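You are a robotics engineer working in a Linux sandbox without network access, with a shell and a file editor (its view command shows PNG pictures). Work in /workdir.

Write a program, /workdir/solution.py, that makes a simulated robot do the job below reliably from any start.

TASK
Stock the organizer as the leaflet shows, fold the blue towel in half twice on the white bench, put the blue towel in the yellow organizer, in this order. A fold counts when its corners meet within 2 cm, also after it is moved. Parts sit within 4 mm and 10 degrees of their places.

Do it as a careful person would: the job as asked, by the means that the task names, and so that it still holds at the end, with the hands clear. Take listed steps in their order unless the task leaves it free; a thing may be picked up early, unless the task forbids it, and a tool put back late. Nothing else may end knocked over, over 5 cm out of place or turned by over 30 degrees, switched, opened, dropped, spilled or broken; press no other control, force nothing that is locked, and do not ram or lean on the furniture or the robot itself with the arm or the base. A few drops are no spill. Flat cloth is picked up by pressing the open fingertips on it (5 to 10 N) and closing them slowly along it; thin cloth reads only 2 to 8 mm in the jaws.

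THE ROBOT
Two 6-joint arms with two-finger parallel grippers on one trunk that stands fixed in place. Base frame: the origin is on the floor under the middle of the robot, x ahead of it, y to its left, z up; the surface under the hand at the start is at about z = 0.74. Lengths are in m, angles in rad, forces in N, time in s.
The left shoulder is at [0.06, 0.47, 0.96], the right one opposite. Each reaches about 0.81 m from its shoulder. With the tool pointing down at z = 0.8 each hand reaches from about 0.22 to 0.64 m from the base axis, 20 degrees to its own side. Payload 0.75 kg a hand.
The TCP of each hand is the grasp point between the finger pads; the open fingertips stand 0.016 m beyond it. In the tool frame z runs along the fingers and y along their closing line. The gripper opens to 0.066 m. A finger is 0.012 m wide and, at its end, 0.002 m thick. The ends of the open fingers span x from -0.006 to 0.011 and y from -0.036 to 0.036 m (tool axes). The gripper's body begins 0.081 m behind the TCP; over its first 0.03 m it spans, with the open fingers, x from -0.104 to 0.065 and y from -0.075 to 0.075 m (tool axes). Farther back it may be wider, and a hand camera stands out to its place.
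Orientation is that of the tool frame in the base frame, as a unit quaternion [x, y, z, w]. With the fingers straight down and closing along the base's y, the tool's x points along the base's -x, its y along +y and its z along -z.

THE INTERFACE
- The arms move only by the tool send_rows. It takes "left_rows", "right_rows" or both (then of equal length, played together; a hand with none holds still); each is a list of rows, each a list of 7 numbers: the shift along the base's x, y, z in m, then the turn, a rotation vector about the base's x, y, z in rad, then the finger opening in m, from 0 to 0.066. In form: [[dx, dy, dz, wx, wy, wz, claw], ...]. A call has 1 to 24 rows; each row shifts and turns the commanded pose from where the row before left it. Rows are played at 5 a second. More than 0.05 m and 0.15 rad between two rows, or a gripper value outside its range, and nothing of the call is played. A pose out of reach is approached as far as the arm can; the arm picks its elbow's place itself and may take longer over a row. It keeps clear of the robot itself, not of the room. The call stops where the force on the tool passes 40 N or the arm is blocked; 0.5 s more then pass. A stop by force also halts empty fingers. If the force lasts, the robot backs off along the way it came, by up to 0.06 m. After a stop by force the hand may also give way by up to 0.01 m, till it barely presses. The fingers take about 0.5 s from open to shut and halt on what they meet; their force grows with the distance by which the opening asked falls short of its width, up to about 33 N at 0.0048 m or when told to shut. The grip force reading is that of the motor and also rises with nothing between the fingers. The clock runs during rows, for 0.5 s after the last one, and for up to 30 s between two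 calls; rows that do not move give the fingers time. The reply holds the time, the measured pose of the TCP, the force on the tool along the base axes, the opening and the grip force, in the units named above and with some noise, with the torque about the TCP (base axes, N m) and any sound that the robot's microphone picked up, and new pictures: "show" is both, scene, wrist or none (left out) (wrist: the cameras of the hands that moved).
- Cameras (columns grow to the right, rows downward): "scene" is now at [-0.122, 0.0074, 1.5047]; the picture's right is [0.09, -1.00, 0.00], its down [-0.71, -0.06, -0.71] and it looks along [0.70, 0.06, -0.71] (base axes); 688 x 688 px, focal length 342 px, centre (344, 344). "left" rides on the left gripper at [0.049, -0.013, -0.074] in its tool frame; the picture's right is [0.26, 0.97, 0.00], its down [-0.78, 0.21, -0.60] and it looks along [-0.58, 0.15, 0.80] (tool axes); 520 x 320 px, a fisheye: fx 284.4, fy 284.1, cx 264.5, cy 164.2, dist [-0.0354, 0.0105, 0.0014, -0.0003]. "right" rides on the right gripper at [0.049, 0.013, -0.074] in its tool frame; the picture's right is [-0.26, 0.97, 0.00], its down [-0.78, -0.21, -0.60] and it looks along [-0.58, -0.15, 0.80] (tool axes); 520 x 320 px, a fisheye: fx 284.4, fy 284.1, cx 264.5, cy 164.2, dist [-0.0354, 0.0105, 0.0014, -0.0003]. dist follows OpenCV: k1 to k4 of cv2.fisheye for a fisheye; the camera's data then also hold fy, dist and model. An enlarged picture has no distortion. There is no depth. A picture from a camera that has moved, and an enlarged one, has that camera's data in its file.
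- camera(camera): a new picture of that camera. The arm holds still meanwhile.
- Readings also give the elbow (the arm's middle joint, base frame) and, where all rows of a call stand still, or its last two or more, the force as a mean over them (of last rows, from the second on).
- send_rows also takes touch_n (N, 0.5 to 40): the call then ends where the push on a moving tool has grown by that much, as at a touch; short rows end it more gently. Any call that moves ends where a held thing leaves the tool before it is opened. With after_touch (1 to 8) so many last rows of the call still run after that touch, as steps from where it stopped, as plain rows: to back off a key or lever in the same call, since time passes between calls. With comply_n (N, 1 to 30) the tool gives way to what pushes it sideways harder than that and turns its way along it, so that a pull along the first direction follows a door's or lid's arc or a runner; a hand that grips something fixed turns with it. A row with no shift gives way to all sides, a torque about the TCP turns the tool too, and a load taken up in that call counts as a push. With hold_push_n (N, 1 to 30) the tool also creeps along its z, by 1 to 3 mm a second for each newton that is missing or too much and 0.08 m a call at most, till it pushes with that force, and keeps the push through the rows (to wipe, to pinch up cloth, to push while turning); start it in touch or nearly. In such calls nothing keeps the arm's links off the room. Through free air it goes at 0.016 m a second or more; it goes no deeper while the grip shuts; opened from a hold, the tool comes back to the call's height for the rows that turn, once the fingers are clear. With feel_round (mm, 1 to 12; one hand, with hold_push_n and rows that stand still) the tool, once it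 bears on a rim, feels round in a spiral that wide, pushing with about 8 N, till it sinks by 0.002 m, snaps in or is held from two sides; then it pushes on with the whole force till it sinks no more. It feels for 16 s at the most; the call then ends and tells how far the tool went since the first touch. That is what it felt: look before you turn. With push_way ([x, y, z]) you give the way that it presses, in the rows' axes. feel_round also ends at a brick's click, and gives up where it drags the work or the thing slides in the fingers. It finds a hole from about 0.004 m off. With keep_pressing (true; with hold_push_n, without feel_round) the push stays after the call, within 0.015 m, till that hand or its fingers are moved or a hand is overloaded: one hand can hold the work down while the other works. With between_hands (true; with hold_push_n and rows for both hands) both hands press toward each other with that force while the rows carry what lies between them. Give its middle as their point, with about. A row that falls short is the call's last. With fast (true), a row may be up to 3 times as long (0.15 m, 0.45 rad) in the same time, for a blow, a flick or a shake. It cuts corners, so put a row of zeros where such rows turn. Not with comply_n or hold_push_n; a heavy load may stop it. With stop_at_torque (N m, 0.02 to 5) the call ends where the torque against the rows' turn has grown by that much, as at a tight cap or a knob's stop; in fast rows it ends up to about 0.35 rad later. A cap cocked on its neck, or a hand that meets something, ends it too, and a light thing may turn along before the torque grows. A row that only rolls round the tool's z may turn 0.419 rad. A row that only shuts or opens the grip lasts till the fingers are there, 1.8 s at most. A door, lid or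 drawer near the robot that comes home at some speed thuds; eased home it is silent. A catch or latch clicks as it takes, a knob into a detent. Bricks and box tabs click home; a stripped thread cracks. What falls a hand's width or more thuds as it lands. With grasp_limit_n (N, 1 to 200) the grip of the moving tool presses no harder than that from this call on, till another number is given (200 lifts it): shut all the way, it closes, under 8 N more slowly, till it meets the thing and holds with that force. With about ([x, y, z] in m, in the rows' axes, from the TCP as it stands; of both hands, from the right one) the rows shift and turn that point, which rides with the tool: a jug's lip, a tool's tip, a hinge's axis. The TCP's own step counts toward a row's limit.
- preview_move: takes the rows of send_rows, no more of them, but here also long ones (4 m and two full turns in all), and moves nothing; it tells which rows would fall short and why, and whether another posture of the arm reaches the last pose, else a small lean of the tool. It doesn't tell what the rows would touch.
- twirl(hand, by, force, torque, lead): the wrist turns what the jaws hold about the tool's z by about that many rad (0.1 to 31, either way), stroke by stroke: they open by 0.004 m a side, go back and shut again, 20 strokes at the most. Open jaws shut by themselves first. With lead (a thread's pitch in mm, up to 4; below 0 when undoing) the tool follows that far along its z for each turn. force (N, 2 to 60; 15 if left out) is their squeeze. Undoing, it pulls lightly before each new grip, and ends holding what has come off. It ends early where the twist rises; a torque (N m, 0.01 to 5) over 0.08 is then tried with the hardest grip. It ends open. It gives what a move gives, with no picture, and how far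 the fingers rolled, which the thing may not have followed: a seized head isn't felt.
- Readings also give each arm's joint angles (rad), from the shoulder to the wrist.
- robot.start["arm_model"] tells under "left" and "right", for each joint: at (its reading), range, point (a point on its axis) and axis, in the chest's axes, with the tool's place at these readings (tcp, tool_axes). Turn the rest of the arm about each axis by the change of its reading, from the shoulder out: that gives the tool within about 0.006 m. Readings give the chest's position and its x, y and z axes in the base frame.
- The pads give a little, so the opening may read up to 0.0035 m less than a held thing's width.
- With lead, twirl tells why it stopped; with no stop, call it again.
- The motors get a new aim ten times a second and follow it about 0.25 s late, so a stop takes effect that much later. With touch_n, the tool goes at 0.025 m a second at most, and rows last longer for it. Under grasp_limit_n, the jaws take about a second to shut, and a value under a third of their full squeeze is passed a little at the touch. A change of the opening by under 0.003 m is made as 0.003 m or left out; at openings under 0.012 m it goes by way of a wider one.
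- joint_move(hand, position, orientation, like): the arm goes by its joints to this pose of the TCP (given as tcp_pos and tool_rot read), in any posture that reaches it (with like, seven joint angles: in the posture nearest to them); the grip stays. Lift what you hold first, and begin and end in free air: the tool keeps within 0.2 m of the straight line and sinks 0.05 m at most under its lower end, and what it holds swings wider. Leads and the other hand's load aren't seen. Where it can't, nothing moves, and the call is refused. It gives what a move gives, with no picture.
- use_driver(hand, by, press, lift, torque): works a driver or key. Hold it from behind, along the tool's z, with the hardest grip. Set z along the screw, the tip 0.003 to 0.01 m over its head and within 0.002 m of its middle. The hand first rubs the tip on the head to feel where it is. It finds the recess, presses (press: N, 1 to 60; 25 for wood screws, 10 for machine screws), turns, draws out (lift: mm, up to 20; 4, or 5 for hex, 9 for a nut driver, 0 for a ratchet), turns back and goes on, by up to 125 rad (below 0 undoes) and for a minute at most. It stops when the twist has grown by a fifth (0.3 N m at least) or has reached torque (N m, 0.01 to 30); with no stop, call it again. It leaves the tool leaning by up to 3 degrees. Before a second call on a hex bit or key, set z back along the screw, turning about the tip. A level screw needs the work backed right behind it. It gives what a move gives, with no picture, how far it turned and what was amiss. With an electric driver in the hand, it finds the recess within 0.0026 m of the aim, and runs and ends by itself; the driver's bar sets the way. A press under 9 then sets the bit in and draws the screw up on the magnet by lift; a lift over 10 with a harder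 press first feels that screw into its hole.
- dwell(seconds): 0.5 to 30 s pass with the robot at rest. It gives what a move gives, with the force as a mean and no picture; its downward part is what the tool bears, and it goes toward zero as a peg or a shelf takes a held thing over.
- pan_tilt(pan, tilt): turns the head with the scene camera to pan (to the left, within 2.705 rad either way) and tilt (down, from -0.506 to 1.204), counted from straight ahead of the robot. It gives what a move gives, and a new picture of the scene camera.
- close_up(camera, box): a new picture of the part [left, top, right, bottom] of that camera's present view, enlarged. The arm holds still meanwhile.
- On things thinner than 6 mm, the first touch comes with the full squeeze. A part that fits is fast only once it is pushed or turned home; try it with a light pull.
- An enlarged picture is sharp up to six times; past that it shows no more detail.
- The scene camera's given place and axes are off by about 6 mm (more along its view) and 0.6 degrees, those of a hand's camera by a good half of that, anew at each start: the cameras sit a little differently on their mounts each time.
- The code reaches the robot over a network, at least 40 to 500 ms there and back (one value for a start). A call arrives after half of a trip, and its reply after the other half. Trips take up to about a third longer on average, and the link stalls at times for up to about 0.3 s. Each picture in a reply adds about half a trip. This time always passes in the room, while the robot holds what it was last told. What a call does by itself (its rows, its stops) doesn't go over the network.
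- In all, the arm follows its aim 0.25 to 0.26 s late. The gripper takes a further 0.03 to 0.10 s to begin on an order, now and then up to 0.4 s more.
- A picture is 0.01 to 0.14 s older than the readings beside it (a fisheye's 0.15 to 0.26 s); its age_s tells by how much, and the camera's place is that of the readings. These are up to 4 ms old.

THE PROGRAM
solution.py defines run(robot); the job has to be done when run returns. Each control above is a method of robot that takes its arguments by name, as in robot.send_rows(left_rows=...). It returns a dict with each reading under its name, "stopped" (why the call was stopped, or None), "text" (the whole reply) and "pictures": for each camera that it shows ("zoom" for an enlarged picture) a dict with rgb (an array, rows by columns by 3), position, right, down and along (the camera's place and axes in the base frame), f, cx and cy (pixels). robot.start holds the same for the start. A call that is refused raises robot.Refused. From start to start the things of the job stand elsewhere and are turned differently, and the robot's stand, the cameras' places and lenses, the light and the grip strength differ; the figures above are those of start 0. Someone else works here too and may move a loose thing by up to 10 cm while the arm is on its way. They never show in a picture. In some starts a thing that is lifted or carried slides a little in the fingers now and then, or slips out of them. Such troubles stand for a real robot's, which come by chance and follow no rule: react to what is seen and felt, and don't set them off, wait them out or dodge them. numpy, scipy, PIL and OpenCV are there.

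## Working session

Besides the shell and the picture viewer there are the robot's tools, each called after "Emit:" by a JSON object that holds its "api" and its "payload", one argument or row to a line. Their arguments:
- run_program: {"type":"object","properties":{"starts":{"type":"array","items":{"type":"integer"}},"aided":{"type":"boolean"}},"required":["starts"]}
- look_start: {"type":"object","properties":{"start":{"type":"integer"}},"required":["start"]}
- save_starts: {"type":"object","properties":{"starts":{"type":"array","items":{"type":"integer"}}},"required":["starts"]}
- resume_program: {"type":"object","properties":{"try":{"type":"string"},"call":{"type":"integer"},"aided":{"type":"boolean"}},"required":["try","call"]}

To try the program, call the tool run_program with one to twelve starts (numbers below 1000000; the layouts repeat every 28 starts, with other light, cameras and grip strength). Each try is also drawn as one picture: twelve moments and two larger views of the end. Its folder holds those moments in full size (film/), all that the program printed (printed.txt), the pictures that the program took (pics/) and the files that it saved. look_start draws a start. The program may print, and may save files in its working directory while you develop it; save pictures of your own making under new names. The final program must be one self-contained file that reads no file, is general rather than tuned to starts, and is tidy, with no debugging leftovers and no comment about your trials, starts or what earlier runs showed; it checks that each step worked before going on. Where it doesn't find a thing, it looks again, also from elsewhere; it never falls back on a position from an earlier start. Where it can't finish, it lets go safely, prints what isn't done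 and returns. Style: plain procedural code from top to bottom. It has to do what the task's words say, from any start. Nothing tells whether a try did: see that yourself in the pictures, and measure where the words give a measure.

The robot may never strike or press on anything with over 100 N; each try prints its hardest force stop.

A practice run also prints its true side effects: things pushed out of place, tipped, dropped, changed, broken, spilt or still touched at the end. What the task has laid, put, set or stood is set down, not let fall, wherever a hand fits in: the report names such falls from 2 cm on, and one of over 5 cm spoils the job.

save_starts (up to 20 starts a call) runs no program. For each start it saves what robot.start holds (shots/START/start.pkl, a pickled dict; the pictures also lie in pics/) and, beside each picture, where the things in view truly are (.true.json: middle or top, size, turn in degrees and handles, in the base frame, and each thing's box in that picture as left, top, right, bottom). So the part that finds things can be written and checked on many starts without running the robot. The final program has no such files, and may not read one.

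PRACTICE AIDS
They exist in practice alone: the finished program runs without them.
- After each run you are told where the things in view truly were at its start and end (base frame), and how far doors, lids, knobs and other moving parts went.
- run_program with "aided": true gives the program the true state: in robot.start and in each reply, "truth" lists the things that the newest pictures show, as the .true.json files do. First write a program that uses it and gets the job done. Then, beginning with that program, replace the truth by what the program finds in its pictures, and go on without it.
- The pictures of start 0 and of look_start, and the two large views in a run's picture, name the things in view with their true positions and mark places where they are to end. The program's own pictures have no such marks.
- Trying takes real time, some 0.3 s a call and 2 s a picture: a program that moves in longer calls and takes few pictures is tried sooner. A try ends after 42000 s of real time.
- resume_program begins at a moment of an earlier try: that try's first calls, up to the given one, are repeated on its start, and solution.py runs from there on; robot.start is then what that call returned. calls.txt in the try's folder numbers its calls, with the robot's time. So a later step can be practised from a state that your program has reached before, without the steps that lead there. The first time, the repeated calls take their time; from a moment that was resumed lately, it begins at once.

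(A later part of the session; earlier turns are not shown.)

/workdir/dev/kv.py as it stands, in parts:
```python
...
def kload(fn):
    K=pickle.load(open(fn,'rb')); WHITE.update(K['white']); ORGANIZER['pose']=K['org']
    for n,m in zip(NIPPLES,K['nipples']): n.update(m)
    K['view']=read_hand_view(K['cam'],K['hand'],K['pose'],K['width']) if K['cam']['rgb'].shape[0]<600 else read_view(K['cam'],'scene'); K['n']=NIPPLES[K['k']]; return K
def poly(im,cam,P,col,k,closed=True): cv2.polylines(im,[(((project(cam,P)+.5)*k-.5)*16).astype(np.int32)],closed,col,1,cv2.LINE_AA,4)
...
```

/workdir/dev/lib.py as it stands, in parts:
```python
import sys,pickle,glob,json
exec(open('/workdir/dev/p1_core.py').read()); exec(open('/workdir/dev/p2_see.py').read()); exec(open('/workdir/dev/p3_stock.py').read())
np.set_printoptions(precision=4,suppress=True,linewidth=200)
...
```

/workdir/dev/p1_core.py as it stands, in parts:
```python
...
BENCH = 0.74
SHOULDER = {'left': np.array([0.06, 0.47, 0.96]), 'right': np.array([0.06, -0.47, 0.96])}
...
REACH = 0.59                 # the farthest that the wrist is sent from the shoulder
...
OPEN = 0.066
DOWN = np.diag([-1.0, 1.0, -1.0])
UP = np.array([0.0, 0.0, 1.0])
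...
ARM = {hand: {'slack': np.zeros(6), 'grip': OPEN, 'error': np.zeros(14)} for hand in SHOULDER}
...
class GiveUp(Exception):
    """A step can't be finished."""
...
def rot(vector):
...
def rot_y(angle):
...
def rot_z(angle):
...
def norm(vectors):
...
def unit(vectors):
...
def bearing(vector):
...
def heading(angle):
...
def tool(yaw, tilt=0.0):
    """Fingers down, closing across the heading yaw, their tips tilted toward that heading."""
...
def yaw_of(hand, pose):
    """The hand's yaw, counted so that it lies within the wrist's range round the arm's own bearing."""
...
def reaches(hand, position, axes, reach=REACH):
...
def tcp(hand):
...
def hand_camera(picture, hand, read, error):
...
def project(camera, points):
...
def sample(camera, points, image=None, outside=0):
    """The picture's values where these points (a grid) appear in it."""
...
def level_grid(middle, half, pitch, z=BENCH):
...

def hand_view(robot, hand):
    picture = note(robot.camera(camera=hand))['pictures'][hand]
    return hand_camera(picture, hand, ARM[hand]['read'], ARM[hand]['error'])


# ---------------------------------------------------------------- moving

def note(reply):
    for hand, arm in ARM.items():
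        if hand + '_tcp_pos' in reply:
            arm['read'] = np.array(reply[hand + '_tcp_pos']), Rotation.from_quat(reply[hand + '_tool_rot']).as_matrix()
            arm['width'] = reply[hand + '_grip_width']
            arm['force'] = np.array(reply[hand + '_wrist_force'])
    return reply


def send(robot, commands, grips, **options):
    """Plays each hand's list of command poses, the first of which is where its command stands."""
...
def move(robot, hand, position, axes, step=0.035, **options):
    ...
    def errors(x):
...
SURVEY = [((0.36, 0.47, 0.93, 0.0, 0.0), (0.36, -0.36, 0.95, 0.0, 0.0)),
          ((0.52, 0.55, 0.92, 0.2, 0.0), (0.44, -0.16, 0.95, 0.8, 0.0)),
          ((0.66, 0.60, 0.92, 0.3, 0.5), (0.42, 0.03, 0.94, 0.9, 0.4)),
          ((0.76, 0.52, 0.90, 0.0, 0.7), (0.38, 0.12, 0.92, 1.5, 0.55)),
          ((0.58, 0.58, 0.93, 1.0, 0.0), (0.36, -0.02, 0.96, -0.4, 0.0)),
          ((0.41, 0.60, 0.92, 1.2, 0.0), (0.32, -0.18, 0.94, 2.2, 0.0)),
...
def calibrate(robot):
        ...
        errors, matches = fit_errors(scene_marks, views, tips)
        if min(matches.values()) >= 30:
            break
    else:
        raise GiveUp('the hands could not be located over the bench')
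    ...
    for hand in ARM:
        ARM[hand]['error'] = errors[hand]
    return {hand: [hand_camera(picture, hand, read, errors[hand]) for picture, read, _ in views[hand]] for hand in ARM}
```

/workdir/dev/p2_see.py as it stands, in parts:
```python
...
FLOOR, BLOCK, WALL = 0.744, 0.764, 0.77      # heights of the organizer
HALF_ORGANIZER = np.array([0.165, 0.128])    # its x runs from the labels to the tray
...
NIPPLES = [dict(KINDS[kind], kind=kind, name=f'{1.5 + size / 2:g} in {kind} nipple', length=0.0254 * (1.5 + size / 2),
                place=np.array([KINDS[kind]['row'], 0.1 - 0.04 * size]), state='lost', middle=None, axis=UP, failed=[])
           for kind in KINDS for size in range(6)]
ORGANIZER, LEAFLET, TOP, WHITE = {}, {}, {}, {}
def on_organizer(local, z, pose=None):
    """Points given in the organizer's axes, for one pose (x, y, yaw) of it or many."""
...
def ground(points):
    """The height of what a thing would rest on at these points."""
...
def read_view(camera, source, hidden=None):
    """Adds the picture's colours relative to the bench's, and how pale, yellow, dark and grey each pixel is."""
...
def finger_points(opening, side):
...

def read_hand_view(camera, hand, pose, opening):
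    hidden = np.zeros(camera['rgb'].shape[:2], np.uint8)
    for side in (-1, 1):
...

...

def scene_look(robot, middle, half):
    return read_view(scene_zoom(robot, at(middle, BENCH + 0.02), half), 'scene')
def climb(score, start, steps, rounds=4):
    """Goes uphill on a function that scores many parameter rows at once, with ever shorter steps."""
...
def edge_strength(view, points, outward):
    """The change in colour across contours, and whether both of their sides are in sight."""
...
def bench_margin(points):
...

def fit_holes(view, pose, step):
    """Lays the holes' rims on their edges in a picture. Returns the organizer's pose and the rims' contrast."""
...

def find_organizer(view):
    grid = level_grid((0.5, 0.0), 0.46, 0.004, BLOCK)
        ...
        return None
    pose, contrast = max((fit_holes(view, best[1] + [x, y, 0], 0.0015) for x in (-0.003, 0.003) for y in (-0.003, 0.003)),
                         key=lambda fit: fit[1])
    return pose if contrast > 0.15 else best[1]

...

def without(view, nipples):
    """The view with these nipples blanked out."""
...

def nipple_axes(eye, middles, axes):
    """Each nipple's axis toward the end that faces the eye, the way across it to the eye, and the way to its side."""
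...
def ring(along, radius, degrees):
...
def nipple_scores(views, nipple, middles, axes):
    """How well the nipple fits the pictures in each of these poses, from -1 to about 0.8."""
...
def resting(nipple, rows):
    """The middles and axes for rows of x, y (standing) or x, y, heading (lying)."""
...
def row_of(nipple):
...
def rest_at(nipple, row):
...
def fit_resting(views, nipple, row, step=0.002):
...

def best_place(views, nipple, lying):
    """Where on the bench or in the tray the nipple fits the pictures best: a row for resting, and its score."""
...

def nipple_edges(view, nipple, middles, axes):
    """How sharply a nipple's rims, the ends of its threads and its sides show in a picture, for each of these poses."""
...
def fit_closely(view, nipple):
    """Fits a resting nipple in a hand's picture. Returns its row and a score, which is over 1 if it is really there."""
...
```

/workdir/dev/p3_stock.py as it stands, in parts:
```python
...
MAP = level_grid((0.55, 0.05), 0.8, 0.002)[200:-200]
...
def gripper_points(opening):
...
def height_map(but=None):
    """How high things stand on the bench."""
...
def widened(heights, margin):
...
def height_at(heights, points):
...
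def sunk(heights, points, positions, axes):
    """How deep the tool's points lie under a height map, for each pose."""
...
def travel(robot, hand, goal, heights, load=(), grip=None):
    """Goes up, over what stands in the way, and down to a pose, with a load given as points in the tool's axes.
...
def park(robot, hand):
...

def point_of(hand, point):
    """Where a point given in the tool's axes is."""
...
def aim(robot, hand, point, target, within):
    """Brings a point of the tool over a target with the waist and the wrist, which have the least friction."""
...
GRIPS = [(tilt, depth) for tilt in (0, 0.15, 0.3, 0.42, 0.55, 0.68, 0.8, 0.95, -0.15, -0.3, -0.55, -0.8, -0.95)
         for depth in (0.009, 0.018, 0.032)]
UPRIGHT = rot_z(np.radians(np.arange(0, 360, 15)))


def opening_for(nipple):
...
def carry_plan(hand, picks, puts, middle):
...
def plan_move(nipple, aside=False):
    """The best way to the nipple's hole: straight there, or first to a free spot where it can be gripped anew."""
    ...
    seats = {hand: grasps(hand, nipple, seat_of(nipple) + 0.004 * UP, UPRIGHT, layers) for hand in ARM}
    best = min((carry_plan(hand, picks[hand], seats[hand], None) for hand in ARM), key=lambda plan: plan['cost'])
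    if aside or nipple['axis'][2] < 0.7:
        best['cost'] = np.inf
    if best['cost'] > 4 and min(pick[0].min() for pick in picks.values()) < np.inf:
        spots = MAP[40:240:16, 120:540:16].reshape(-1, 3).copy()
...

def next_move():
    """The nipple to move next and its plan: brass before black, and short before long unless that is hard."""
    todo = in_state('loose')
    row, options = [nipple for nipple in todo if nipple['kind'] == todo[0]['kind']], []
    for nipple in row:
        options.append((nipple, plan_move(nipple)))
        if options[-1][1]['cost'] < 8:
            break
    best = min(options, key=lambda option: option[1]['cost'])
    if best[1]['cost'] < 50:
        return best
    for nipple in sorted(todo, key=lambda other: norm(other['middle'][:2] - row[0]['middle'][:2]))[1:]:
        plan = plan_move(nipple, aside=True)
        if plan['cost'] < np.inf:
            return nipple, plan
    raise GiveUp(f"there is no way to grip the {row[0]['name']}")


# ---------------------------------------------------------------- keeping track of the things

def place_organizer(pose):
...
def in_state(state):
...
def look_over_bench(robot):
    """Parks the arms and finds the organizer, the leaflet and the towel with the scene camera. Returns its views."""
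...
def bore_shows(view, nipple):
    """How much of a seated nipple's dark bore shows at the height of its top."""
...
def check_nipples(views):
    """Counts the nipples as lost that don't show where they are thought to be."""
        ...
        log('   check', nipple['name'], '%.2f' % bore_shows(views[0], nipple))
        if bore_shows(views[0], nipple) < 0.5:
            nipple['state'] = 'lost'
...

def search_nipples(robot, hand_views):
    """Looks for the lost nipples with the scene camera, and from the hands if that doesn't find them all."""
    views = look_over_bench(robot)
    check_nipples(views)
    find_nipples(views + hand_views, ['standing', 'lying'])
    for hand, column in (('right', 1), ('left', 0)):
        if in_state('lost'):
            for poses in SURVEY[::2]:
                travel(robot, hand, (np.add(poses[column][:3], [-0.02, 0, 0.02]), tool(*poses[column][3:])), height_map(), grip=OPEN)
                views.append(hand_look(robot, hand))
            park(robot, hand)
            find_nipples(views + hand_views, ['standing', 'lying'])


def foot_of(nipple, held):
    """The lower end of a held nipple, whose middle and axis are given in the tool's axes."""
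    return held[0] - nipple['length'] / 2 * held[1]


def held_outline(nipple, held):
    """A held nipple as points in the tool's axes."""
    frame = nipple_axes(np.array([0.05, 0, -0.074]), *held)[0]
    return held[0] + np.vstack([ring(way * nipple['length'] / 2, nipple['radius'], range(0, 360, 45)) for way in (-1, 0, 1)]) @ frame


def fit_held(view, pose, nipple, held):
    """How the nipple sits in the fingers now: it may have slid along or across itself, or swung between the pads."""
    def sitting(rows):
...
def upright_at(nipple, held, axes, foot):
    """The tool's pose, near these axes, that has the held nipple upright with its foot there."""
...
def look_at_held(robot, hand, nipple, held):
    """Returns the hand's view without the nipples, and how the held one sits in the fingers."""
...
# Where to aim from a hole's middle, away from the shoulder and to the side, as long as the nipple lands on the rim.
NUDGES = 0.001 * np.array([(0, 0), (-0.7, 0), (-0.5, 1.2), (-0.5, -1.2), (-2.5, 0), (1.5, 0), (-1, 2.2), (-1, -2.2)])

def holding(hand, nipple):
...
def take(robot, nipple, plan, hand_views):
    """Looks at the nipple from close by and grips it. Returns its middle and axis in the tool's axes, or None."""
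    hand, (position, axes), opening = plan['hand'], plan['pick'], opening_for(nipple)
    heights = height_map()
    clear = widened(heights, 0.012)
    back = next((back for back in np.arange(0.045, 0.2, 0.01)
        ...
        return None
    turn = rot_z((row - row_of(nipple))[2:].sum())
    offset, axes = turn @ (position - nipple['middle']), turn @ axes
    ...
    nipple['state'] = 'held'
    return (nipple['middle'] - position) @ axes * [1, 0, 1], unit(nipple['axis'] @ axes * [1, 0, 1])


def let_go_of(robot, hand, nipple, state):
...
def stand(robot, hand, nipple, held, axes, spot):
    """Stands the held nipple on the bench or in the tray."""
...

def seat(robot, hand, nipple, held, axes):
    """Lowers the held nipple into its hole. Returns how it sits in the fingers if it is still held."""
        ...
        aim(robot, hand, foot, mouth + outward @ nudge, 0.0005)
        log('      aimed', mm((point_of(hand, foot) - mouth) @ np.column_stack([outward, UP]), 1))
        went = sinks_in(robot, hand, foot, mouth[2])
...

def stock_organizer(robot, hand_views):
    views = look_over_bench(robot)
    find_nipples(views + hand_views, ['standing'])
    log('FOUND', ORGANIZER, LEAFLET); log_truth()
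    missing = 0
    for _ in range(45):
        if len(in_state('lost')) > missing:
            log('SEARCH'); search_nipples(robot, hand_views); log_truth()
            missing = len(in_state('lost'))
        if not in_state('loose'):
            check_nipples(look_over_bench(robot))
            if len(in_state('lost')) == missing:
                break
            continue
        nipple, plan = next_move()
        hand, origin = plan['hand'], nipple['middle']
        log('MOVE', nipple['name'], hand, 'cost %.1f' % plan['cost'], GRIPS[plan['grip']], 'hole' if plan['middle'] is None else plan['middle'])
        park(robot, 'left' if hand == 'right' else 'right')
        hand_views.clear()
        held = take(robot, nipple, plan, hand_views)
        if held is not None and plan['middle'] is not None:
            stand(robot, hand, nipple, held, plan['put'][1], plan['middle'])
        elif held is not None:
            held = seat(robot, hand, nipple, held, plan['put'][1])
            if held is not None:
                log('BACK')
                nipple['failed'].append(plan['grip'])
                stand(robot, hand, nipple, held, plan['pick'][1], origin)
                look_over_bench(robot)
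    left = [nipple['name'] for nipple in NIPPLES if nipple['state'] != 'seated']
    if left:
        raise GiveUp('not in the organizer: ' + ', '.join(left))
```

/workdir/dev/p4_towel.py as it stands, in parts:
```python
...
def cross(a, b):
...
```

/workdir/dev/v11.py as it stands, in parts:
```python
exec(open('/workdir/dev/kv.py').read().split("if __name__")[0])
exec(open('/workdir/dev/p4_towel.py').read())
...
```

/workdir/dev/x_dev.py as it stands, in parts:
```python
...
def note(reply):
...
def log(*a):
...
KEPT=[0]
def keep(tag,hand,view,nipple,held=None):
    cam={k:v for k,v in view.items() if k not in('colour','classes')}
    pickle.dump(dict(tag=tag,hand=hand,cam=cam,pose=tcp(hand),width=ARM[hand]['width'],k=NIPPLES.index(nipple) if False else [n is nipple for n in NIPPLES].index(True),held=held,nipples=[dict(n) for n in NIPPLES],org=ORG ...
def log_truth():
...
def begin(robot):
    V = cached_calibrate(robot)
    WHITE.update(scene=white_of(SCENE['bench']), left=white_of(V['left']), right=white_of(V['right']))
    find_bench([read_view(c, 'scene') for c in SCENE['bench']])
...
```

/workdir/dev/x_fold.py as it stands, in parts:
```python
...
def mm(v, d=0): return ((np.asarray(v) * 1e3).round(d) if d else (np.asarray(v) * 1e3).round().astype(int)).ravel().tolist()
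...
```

```bash
cd /workdir; python3 - <<'E'
import re
def sub(fn, old, new, cnt=1):
    s=open(fn).read(); assert s.count(old)>=1,(fn,old[:60]); open(fn,'w').write(s.replace(old,new,cnt))
def between(fn, a, b, new):
    s=open(fn).read(); i=s.index(a); j=s.index(b,i) if b else len(s); open(fn,'w').write(s[:i]+new+s[j:])
p1,p2,p3='dev/p1_core.py','dev/p2_see.py','dev/p3_stock.py'
sub(p1,'''def hand_view(robot, hand):
    picture = note(robot.camera(camera=hand))['pictures'][hand]
    return hand_camera(picture, hand, ARM[hand]['read'], ARM[hand]['error'])
''','''def hand_view(robot, hand):
    picture = note(robot.camera(camera=hand))['pictures'][hand]
    return hand_camera(picture, hand, ARM[hand]['read'], ARM[hand]['error'])


def mounted(camera, pose):
    """A hand's camera in the tool's axes."""
    return dict(camera, pos=(camera['pos'] - pose[0]) @ pose[1], axes=pose[1].T @ camera['axes'])


def covered(camera, clouds, margin=0):
    """The pixels that the hulls of these clouds of points cover."""
    mask = np.zeros(camera['rgb'].shape[:2], np.uint8)
    for cloud in clouds:
        cv2.fillConvexPoly(mask, cv2.convexHull(np.clip(project(camera, cloud), -2000, 3000).round().astype(np.int32)), 1)
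    return cv2.dilate(mask, np.ones((2 * margin + 1,) * 2))
''')
sub(p1,'''        ARM[hand]['error'] = errors[hand]
    return {hand''','''        ARM[hand]['error'] = errors[hand]
        ARM[hand]['camera'] = mounted(hand_view(robot, hand), tcp(hand))
    return {hand''')
sub(p2,"state='lost', middle=None, axis=UP, failed=[])","state='lost', middle=None, axis=UP,\n                failed=[], not_at=[], moves=0)")
between(p2,'def read_hand_view','def scene_look','''def finger_hulls(opening):
    return [points[points[:, 2] > -0.05] for points in (finger_points(opening, side) for side in (-1, 1))]


def hand_look(robot, hand):
    return read_view(hand_view(robot, hand), hand, covered(ARM[hand]['camera'], finger_hulls(ARM[hand]['width']), 2))


def blanked(view, clouds):
    seen = 1 - covered(view, clouds)[..., None]
    return dict(view, colour=view['colour'] * seen, classes=view['classes'] * seen)


''')
between(p2,'def fit_holes','def find_organizer','''def fit_holes(view, pose, turn):
    """Lays the holes' rims on their edges in a picture. Returns the organizer's pose and the rims' contrast."""
    ways = heading(np.linspace(0, 2 * np.pi, 24, endpoint=False)).T
    rims = np.vstack([nipple['place'] + nipple['hole'] * ways for nipple in NIPPLES])
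    outward = on_organizer(0.0008 * np.tile(ways, (len(NIPPLES), 1)), 0, (0, 0, pose[2]))

    def poses(rows):
        yaw = pose[2] + rows[:, 2]
        return np.column_stack([pose[:2] + rows[:, :2] + 0.1 * (heading(yaw).T - heading(pose[2])), yaw])

    def score(rows):
        change, seen = edge_strength(view, on_organizer(rims, BLOCK, poses(rows)), outward)
        return (np.clip(change[..., 0], -0.2, 0.7) * seen).sum(1) / max(seen[0].sum(), 24)

    best, contrast = max((climb(score, [x, y, 0], [0.0015, 0.0015, turn], 5) for x in (-0.002, 0.002) for y in (-0.002, 0.002)),
                         key=lambda fit: fit[1])
    return poses(best[None])[0], contrast


def fit_block(views, nipple):
    """Measures the holes' rims from close by. Returns the mouth of the nipple's hole and the organizer's pose, or None."""
    pose, contrast = fit_holes(views[0], ORGANIZER['pose'], 0)
    if contrast < 0.05 or norm(pose - ORGANIZER['pose']) > 0.015:
        return None
    ways = heading(np.linspace(0, 2 * np.pi, 32, endpoint=False)).T
    mouth, empty = on_organizer(nipple['place'], BLOCK, pose), [other for other in NIPPLES if other['state'] != 'seated']
    rims = on_organizer(np.vstack([other['place'] + other['hole'] * ways for other in empty] * len(views)), BLOCK, pose) - mouth
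    outward = on_organizer(np.tile(ways, (len(empty) * len(views), 1)), 0, (0, 0, pose[2]))
    eyes = np.repeat([view['pos'] for view in views], len(rims) // len(views), axis=0)
    usual, across = np.array([0.003, 0.003, 0.002, 0.008, 0.008, 0.01]), np.arange(-0.003, 0.00301, 0.0001)

    def placed(x):
        return mouth + x[:3] + rims @ rot(x[3:]).T

    x = np.zeros(6)
    for _ in range(3):
        strips = np.split(placed(x)[:, None] + across[:, None] * outward[:, None], len(views))
        colour = np.vstack([sample(view, strip, view['colour']) for view, strip in zip(views, strips)])
        rise = colour[:, 8:, 0] - colour[:, :-8, 0]
        clear = (colour[..., 3].min(1) > 0.99) & (rise.max(1) > 0.05)
        if clear.sum() < (40 if len(views) == 1 else 20):
            return None
        weights = np.maximum(rise - 0.6 * rise.max(1, keepdims=True), 1e-9)
        edges = placed(x) + (weights @ across[4:-4] / weights.sum(1))[:, None] * outward
        normals = unit(np.cross(np.cross(UP, outward), edges - eyes))
        fit = least_squares(lambda x: np.r_[((placed(x) - edges) * normals).sum(1)[clear] / 0.0002, x / usual], x,
                            loss='soft_l1', x_scale=usual)
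        x = fit.x
    if np.median(np.abs(fit.fun)) > 1.5:
        return None
    yaw = pose[2] + x[5]
    return mouth + x[:3], np.r_[on_organizer(-nipple['place'], 0, np.r_[mouth[:2] + x[:2], yaw])[:2], yaw]


''')
sub(p2,'''    pose, contrast = max((fit_holes(view, best[1] + [x, y, 0], 0.0015) for x in (-0.003, 0.003) for y in (-0.003, 0.003)),
                         key=lambda fit: fit[1])
''','''    pose, contrast = fit_holes(view, best[1], 0.012)
''')
between(p2,'def without','def nipple_axes','''def nipple_outline(nipple, middle, axis, margin=0.0):
    frame = nipple_axes(middle + [0.3, 0.5, 0.7], middle, axis)[0]
    rings = [ring(way * nipple['length'] / 2, nipple['radius'] + margin, range(0, 360, 20)) for way in (-1, 0, 1)]
    return middle + np.vstack(rings) @ frame


def without(view, nipples):
    """The view with these nipples blanked out."""
    return blanked(view, [nipple_outline(nipple, nipple['middle'], nipple['axis'], 0.0012)
                          for nipple in nipples if nipple['state'] != 'lost'])


''')
between(p2,'def best_place','def nipple_edges','''def likelihood(views, nipple, rows):
    """The score of resting places, less what speaks against them."""
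    missed = sum(norm(rows[:, :2] - place) < 0.025 for place in nipple['not_at'])
    return nipple_scores(views, nipple, *resting(nipple, rows)) - 0.12 * missed


def best_place(views, nipple, lying):
    """Where on the bench or in the tray the nipple fits the pictures best: a row for resting, and its score."""
    grid = level_grid((0.55, -0.15), 0.54, 0.004)[45:-45]
    grid[..., 2] = ground(grid)
    body = np.array((-1, 1, -0.3, -0.3) if nipple['kind'] == 'brass' else (-1, -1, 0.7, 0.7), np.float32)
    bore = np.array((-1, -0.3, 1, -0.3), np.float32)
    probes = [(nipple['radius'], body)] if lying else [(nipple['length'], bore), (0.6 * nipple['length'], body), (0.01, body)]
    votes = sum(sample(view, grid + height * UP, view['classes']) @ worth for view in views for height, worth in probes)
    votes = cv2.GaussianBlur(votes, (0, 0), 1) - cv2.blur(votes, (11, 11))
    peaks = (votes == cv2.dilate(votes, np.ones((3, 3)))) & (bench_margin(grid) > 0)
    rows = grid[peaks][np.argsort(-votes[peaks])[:40], :2]
    rows = (rows[:, None] + level_grid((0, 0), 0.004, 0.004)[..., :2].reshape(-1, 2) + 0.002).reshape(-1, 2)
    if lying:
        rows = np.array([(*row, angle) for row in rows for angle in np.arange(0, np.pi, 0.2)])
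    rows = rows[np.argsort(-likelihood(views, nipple, rows))[:6]]
    rows = np.array([fit_resting(views, nipple, row)[0] for row in rows])
    scores = likelihood(views, nipple, rows)
    return rows[np.argmax(scores)], scores.max()


def find_nipples(views, postures):
    """Looks for the lost nipples, taking the best fit first and blanking it out for the others."""
    views, fits = [without(view, NIPPLES) for view in views], {}
    while True:
        lost = [nipple for nipple in NIPPLES if nipple['state'] == 'lost']
        for nipple in lost:
            row, score = fits.get(nipple['name'], (None, 1))
            if row is None or likelihood(views, nipple, row[None])[0] < max(score - 0.05, 0.55):
                fits[nipple['name']] = max((best_place(views, nipple, posture == 'lying') for posture in postures),
                                           key=lambda fit: fit[1])
        nipple = max(lost, key=lambda nipple: fits[nipple['name']][1], default=None)
        if nipple is None or fits[nipple['name']][1] < 0.33:
            return
        rest_at(nipple, fits[nipple['name']][0])
        views = [without(view, [nipple]) for view in views]


''')
# ---- p3
sub(p3,'''def point_of(hand, point):''','''def look_pose(hand, near, points, worth, heights, opening, load=None):
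    """A free pose close to this one from which the hand's camera sees enough of these points, by what each is worth."""
    shifts = np.array(np.meshgrid(np.arange(-0.04, 0.07, 0.02), np.arange(-0.045, 0.05, 0.015), np.arange(0, 0.17, 0.015)))
    shifts, turns = shifts.reshape(3, -1).T, np.array([0, -0.4, 0.4, -0.9, 0.9])[:, None]
    pivot, flat = points[np.argmax(worth)], rot_z(yaw_of(hand, near))
    positions = pivot + (near[0] - pivot + shifts * [-1, 1, 1] @ flat.T) @ np.swapaxes(rot_z(turns[:, 0]), 1, 2)
    positions, axes = positions.reshape(-1, 3), np.repeat(rot_z(turns[:, 0]) @ near[1], len(shifts), axis=0)
    carried = [] if load is None else [load]
    free = reaches(hand, positions, axes, REACH + 0.005)
    free[free] = sunk(widened(heights, 0.009), np.vstack([gripper_points(opening)] + carried), positions[free], axes[free]) < -0.015
    camera = ARM[hand]['camera']
    local = (points - positions[:, None]) @ axes
    hidden = covered(camera, finger_hulls(opening) + carried, 8)
    hidden[:12], hidden[-12:], hidden[:, :12], hidden[:, -12:] = 1, 1, 1, 1
    seen = sample(camera, local, hidden, 1) == 0
    eyes = positions + axes @ camera['pos']
    for distance in np.arange(0.016, 0.13, 0.008):
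        on_the_way = points + distance * unit(eyes[:, None] - points)
        seen &= height_at(heights, on_the_way) < on_the_way[..., 2]
    costs = 2 * np.maximum(1 - seen @ worth, 0) + (5 * norm(shifts) + 0.4 * np.abs(turns)).ravel() + 10 * ~free
    log('    look pose', mm(positions[np.argmin(costs)] - near[0]), '%.2f seen %.2f' % (costs.min(), (seen @ worth)[np.argmin(costs)]))
    return positions[np.argmin(costs)], axes[np.argmin(costs)]


def point_of(hand, point):''')
sub(p3,'''UPRIGHT = rot_z(np.radians(np.arange(0, 360, 15)))
''','''UPRIGHT = rot_z(np.radians(np.arange(0, 360, 15)))
AWKWARD = np.array([10 * max(tilt - 0.35, 0) + 3 * max(-tilt, 0) for tilt, _ in GRIPS])    # for finding a hole
''')
sub(p3,'''    best = min((carry_plan(hand, picks[hand], seats[hand], None)''','''    seats = {hand: (costs + AWKWARD, poses) for hand, (costs, poses) in seats.items()}
    best = min((carry_plan(hand, picks[hand], seats[hand], None)''')
sub(p3,"if best['cost'] > 4 and","if best['cost'] > 3.5 and")
between(p3,'def next_move','# ---------------------------------------------------------------- keeping track','''def next_move():
    """The nipple to move next and its plan: brass before black, and short before long unless that is hard."""
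    todo = in_state('loose')
    row, options = [nipple for nipple in todo if nipple['kind'] == todo[0]['kind']], []
    for nipple in row:
        options.append((nipple, plan_move(nipple)))
        if options[-1][1]['cost'] < 12:
            break
    best = min(options, key=lambda option: option[1]['cost'])
    if best[1]['cost'] < 50:
        return best
    for nipple in sorted(todo, key=lambda other: norm(other['middle'][:2] - row[0]['middle'][:2]))[1:]:
        if not nipple['moves'] and norm(nipple['middle'][:2] - row[0]['middle'][:2]) < 0.15:
            plan = plan_move(nipple, aside=True)
            if plan['cost'] < np.inf:
                return nipple, plan
    return row[0], None


''')
sub(p3,"if bore_shows(views[0], nipple) < 0.5:","if bore_shows(views[0], nipple) < 0.25:")
between(p3,'def search_nipples','def fit_held','''def search_nipples(robot, hand_views):
    """Looks for the lost nipples on the bare bench, from the head and then from the hands, and at last anywhere."""
    views = look_over_bench(robot)
    check_nipples(views)
    views += hand_views
    corners = (HALF_ORGANIZER + 0.004) * [[1, 1], [-1, -1], [1, -1], [-1, 1]]
    known = [np.vstack([on_organizer(corners, z) for z in (BENCH, WALL)])]
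    if TOP['towel'].any():
        known.append(np.vstack([MAP[TOP['towel']] + [0, y, z] for y, z in ((0.012, 0), (-0.012, 0), (0, 0.03))]))
    for hand, poses in ((None, []), ('right', [pair[1] for pair in SURVEY[::2]]), ('left', [pair[0] for pair in SURVEY[6:]])):
        if in_state('lost'):
            for pose in poses:
                travel(robot, hand, (np.add(pose[:3], [-0.02, 0, 0.02]), tool(*pose[3:])), height_map(), grip=OPEN)
                views.append(hand_look(robot, hand))
            if hand:
                park(robot, hand)
            keep_views(views)
            find_nipples([blanked(view, known) for view in views], ['standing', 'lying'])
    find_nipples(views, ['standing', 'lying'])


def foot_of(nipple, held):
    """The lower end of a held nipple, whose middle and axis are given in the tool's axes."""
    return held[0] - nipple['length'] / 2 * held[1]


''')
s=open(p3).read(); s=s.replace('held_outline(nipple, held)','nipple_outline(nipple, *held)'); open(p3,'w').write(s)
between(p3,'''    heights = height_map()
    clear = widened''','''    turn = rot_z((row''','''    outline = nipple_outline(nipple, nipple['middle'], nipple['axis'], 0.003)
    hover = look_pose(hand, (position - 0.045 * axes[:, 2], axes), outline, np.full(len(outline), 1 / len(outline)),
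                      height_map(nipple), OPEN)
    travel(robot, hand, hover, height_map(), grip=OPEN)
    hand_views.append(hand_look(robot, hand))
    row, score = fit_closely(without(hand_views[-1], [other for other in NIPPLES if other is not nipple]), nipple)
    log('  look %.2f' % score, mm(row - row_of(nipple), 1)); keep('look', hand, hand_views[-1], nipple)
    if score < 1.05:
        nipple['not_at'].append(nipple['middle'][:2])
        nipple['state'] = 'lost'
        return None
''')
sub(p3,'''    return (nipple['middle'] - position) @ axes * [1, 0, 1], unit(nipple['axis'] @ axes * [1, 0, 1])
''','''    middle, axis = (nipple['middle'] - position) @ axes * [1, 0, 1], unit(nipple['axis'] @ axes * [1, 0, 1])
    return middle, axis * np.sign(axis @ rot_y(-GRIPS[plan['grip']][0])[2] @ DOWN if False else axis @ plan['put'][1][2])
''')
sub(p3,"axis * np.sign(axis @ rot_y(-GRIPS[plan['grip']][0])[2] @ DOWN if False else axis @ plan['put'][1][2])","axis * np.sign(axis @ plan['put'][1][2])")
between(p3,'def seat(robot','        log(\'      aimed','''def measure_hole(robot, hand, nipple, held, axes):
    """Brings the held nipple over its hole, by way of a pose from which that shows. Returns what fit_block does."""
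    ways = heading(np.linspace(0, 2 * np.pi, 16, endpoint=False)).T
    empty = [other for other in NIPPLES if other['state'] != 'seated']
    rims = on_organizer(np.vstack([other['place'] + 1.2 * other['hole'] * ways for other in empty]), BLOCK + 0.001)
    worth = np.repeat([0.065 if other is nipple else 0.03 for other in empty], len(ways))
    over = upright_at(nipple, held, axes, on_organizer(nipple['place'], BLOCK + 0.018))
    aside = look_pose(hand, over, rims, worth, height_map(), ARM[hand]['width'], nipple_outline(nipple, *held))
    views = []
    for pose in [aside, over][int(norm(aside[0] - over[0]) < 0.001):]:
        if holding(hand, nipple) and norm(tcp(hand)[0] - pose[0]) > 0.01:
            travel(robot, hand, pose, height_map(), nipple_outline(nipple, *held))
        if not holding(hand, nipple):
            return None, held
        view, held = look_at_held(robot, hand, nipple, held)
        views.append(view)
    return fit_block(views, nipple), held


def seat(robot, hand, nipple, held, axes):
    """Lowers the held nipple into its hole. Returns how it sits in the fingers if it is still held."""
    mouth = None
    for attempt, nudge in enumerate(NUDGES):
        h0, m0 = held, on_organizer(nipple['place'], BLOCK) if mouth is None else mouth
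        if attempt % 3 == 0:
            measured, held = measure_hole(robot, hand, nipple, held, axes)
        else:
            view, held = look_at_held(robot, hand, nipple, held)
            measured = fit_block([view], nipple)
        if not holding(hand, nipple):
            return let_go_of(robot, hand, nipple, 'lost')
        log('    over', None if measured is None else mm(measured[0] - m0, 1), 'dfoot', mm(foot_of(nipple, held) - foot_of(nipple, h0), 1))
        if measured is not None:
            mouth = measured[0]
            place_organizer(measured[1])
        elif attempt % 3 == 0:
            break
        outward, foot = rot_z(bearing(mouth - SHOULDER[hand]))[:, :2], foot_of(nipple, held)
        move(robot, hand, *upright_at(nipple, held, axes, mouth + (0.005 if attempt % 3 else 0.008) * UP), 0.006)
        aim(robot, hand, foot, mouth + outward @ nudge, 0.0005)
''')
sub(p3,"NUDGES = 0.001 * np.array([(0, 0), (-0.7, 0), (-0.5, 1.2), (-0.5, -1.2), (-2.5, 0), (1.5, 0), (-1, 2.2), (-1, -2.2)])","NUDGES = 0.001 * np.array([(-0.4, 0), (-0.7, 0), (-0.5, 1.2), (-0.5, -1.2), (-2.2, 0), (1.2, 0), (-0.5, 0), (-1, 2.2), (-1, -2.2)])")
between(p3,'def stock_organizer','','''def stock_organizer(robot, hand_views):
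    views = look_over_bench(robot)
    find_nipples(views + hand_views, ['standing'])
    log('FOUND', ORGANIZER, LEAFLET); log_truth(); experiment(robot)
    while not in_state('seated') == NIPPLES:
        if in_state('lost'):
            log('SEARCH'); search_nipples(robot, hand_views); log_truth()
        if in_state('lost'):
            raise GiveUp(f"the {in_state('lost')[0]['name']} is not to be found")
        nipple, plan = next_move()
        nipple['moves'] += 1
        if nipple['moves'] > 8:
            raise GiveUp(f"the {nipple['name']} could not be put into its hole")
        if plan is None:
            log('NOPLAN', nipple['name'])
            nipple['not_at'].append(nipple['middle'][:2])
            nipple['state'] = 'lost'
            continue
        hand, origin = plan['hand'], nipple['middle']
        log('MOVE', nipple['name'], hand, 'cost %.1f' % plan['cost'], GRIPS[plan['grip']], 'hole' if plan['middle'] is None else plan['middle'])
        park(robot, 'left' if hand == 'right' else 'right')
        hand_views.clear()
        held = take(robot, nipple, plan, hand_views)
        if held is not None and plan['middle'] is not None:
            stand(robot, hand, nipple, held, plan['put'][1], plan['middle'])
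        elif held is not None:
            held = seat(robot, hand, nipple, held, plan['put'][1])
            if held is not None:
                log('BACK')
                nipple['failed'].append(plan['grip'])
                stand(robot, hand, nipple, held, plan['pick'][1], origin)
                look_over_bench(robot)
        if not in_state('loose') and not in_state('lost'):
            check_nipples(look_over_bench(robot))
''')
sub(p3,"while not in_state('seated') == NIPPLES:","while len(in_state('seated')) < len(NIPPLES):")
x='dev/x_dev.py'
sub(x,"""    WHITE.update(scene=white_of""","""    for h in ARM: ARM[h]['camera'] = mounted(hand_view(robot, h), tcp(h))
    WHITE.update(scene=white_of""")
sub(x,"cam=cam,pose=tcp(hand),","cam=cam,mount=ARM[hand]['camera']|{'rgb':None},pose=tcp(hand),")
open(x,'a').write('''def keep_views(views):
    pickle.dump(dict(views=[{k:v for k,v in w.items() if k not in('colour','classes')}|{'seen':w['colour'][...,3]>0.5} for w in views],nipples=[dict(n) for n in NIPPLES],org=ORGANIZER['pose'],white=dict(WHITE),top=dict(TOP),truth=TRUTH.get('all')),open('s%03d.pkl'%KEPT[0],'wb'))
def experiment(robot): pass
LIMIT=[1e9]
_follow=follow
def follow(robot,paths,grip=None,**o):
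    if TRUTH.get('time',0)>LIMIT[0]: LIMIT[0]=1e9; raise GiveUp('time limit')
    return _follow(robot,paths,grip,**o)
''')
sub('dev/kv.py',"read_hand_view(K['cam'],K['hand'],K['pose'],K['width'])","read_view(K['cam'],K['hand'],covered(mounted(K['cam'],K['pose']),finger_hulls(K['width']),2))")
E
grep -n "def take" -A32 dev/p3_stock.py
```

```text
343:def take(robot, nipple, plan, hand_views):
344-    """Looks at the nipple from close by and grips it. Returns its middle and axis in the tool's axes, or None."""
345-    hand, (position, axes), opening = plan['hand'], plan['pick'], opening_for(nipple)
346-    outline = nipple_outline(nipple, nipple['middle'], nipple['axis'], 0.003)
347-    hover = look_pose(hand, (position - 0.045 * axes[:, 2], axes), outline, np.full(len(outline), 1 / len(outline)),
348-                      height_map(nipple), OPEN)
349-    travel(robot, hand, hover, height_map(), grip=OPEN)
350-    hand_views.append(hand_look(robot, hand))
351-    row, score = fit_closely(without(hand_views[-1], [other for other in NIPPLES if other is not nipple]), nipple)
352-    log('  look %.2f' % score, mm(row - row_of(nipple), 1)); keep('look', hand, hand_views[-1], nipple)
353-    if score < 1.05:
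354-        nipple['not_at'].append(nipple['middle'][:2])
355-        nipple['state'] = 'lost'
356-        return None
357-    turn = rot_z((row - row_of(nipple))[2:].sum())
358-    offset, axes = turn @ (position - nipple['middle']), turn @ axes
359-    rest_at(nipple, row)
360-    position = nipple['middle'] + offset
361-    hand_views.clear()
362-    hold_still(robot, hand, [opening])
363-    if travel(robot, hand, (position + 0.022 * UP, axes), height_map(nipple)):
364-        aim(robot, hand, PADS, position + axes @ PADS, 0.0012)
365-        move(robot, hand, position, axes, 0.012)
366-        aim(robot, hand, PADS, position + axes @ PADS, 0.0012)
367-        hold_still(robot, hand, [0, 0])
368-    log('    shut w', ARM[hand]['width'], mm(tcp(hand)[0] - position, 1))
369-    if not holding(hand, nipple):
370-        let_go_of(robot, hand, nipple, 'lost')
371-        return None
372-    plan['pick'] = position, axes = tcp(hand)
373-    nipple['state'] = 'held'
374-    middle, axis = (nipple['middle'] - position) @ axes * [1, 0, 1], unit(nipple['axis'] @ axes * [1, 0, 1])
375-    return middle, axis * np.sign(axis @ plan['put'][1][2])
```

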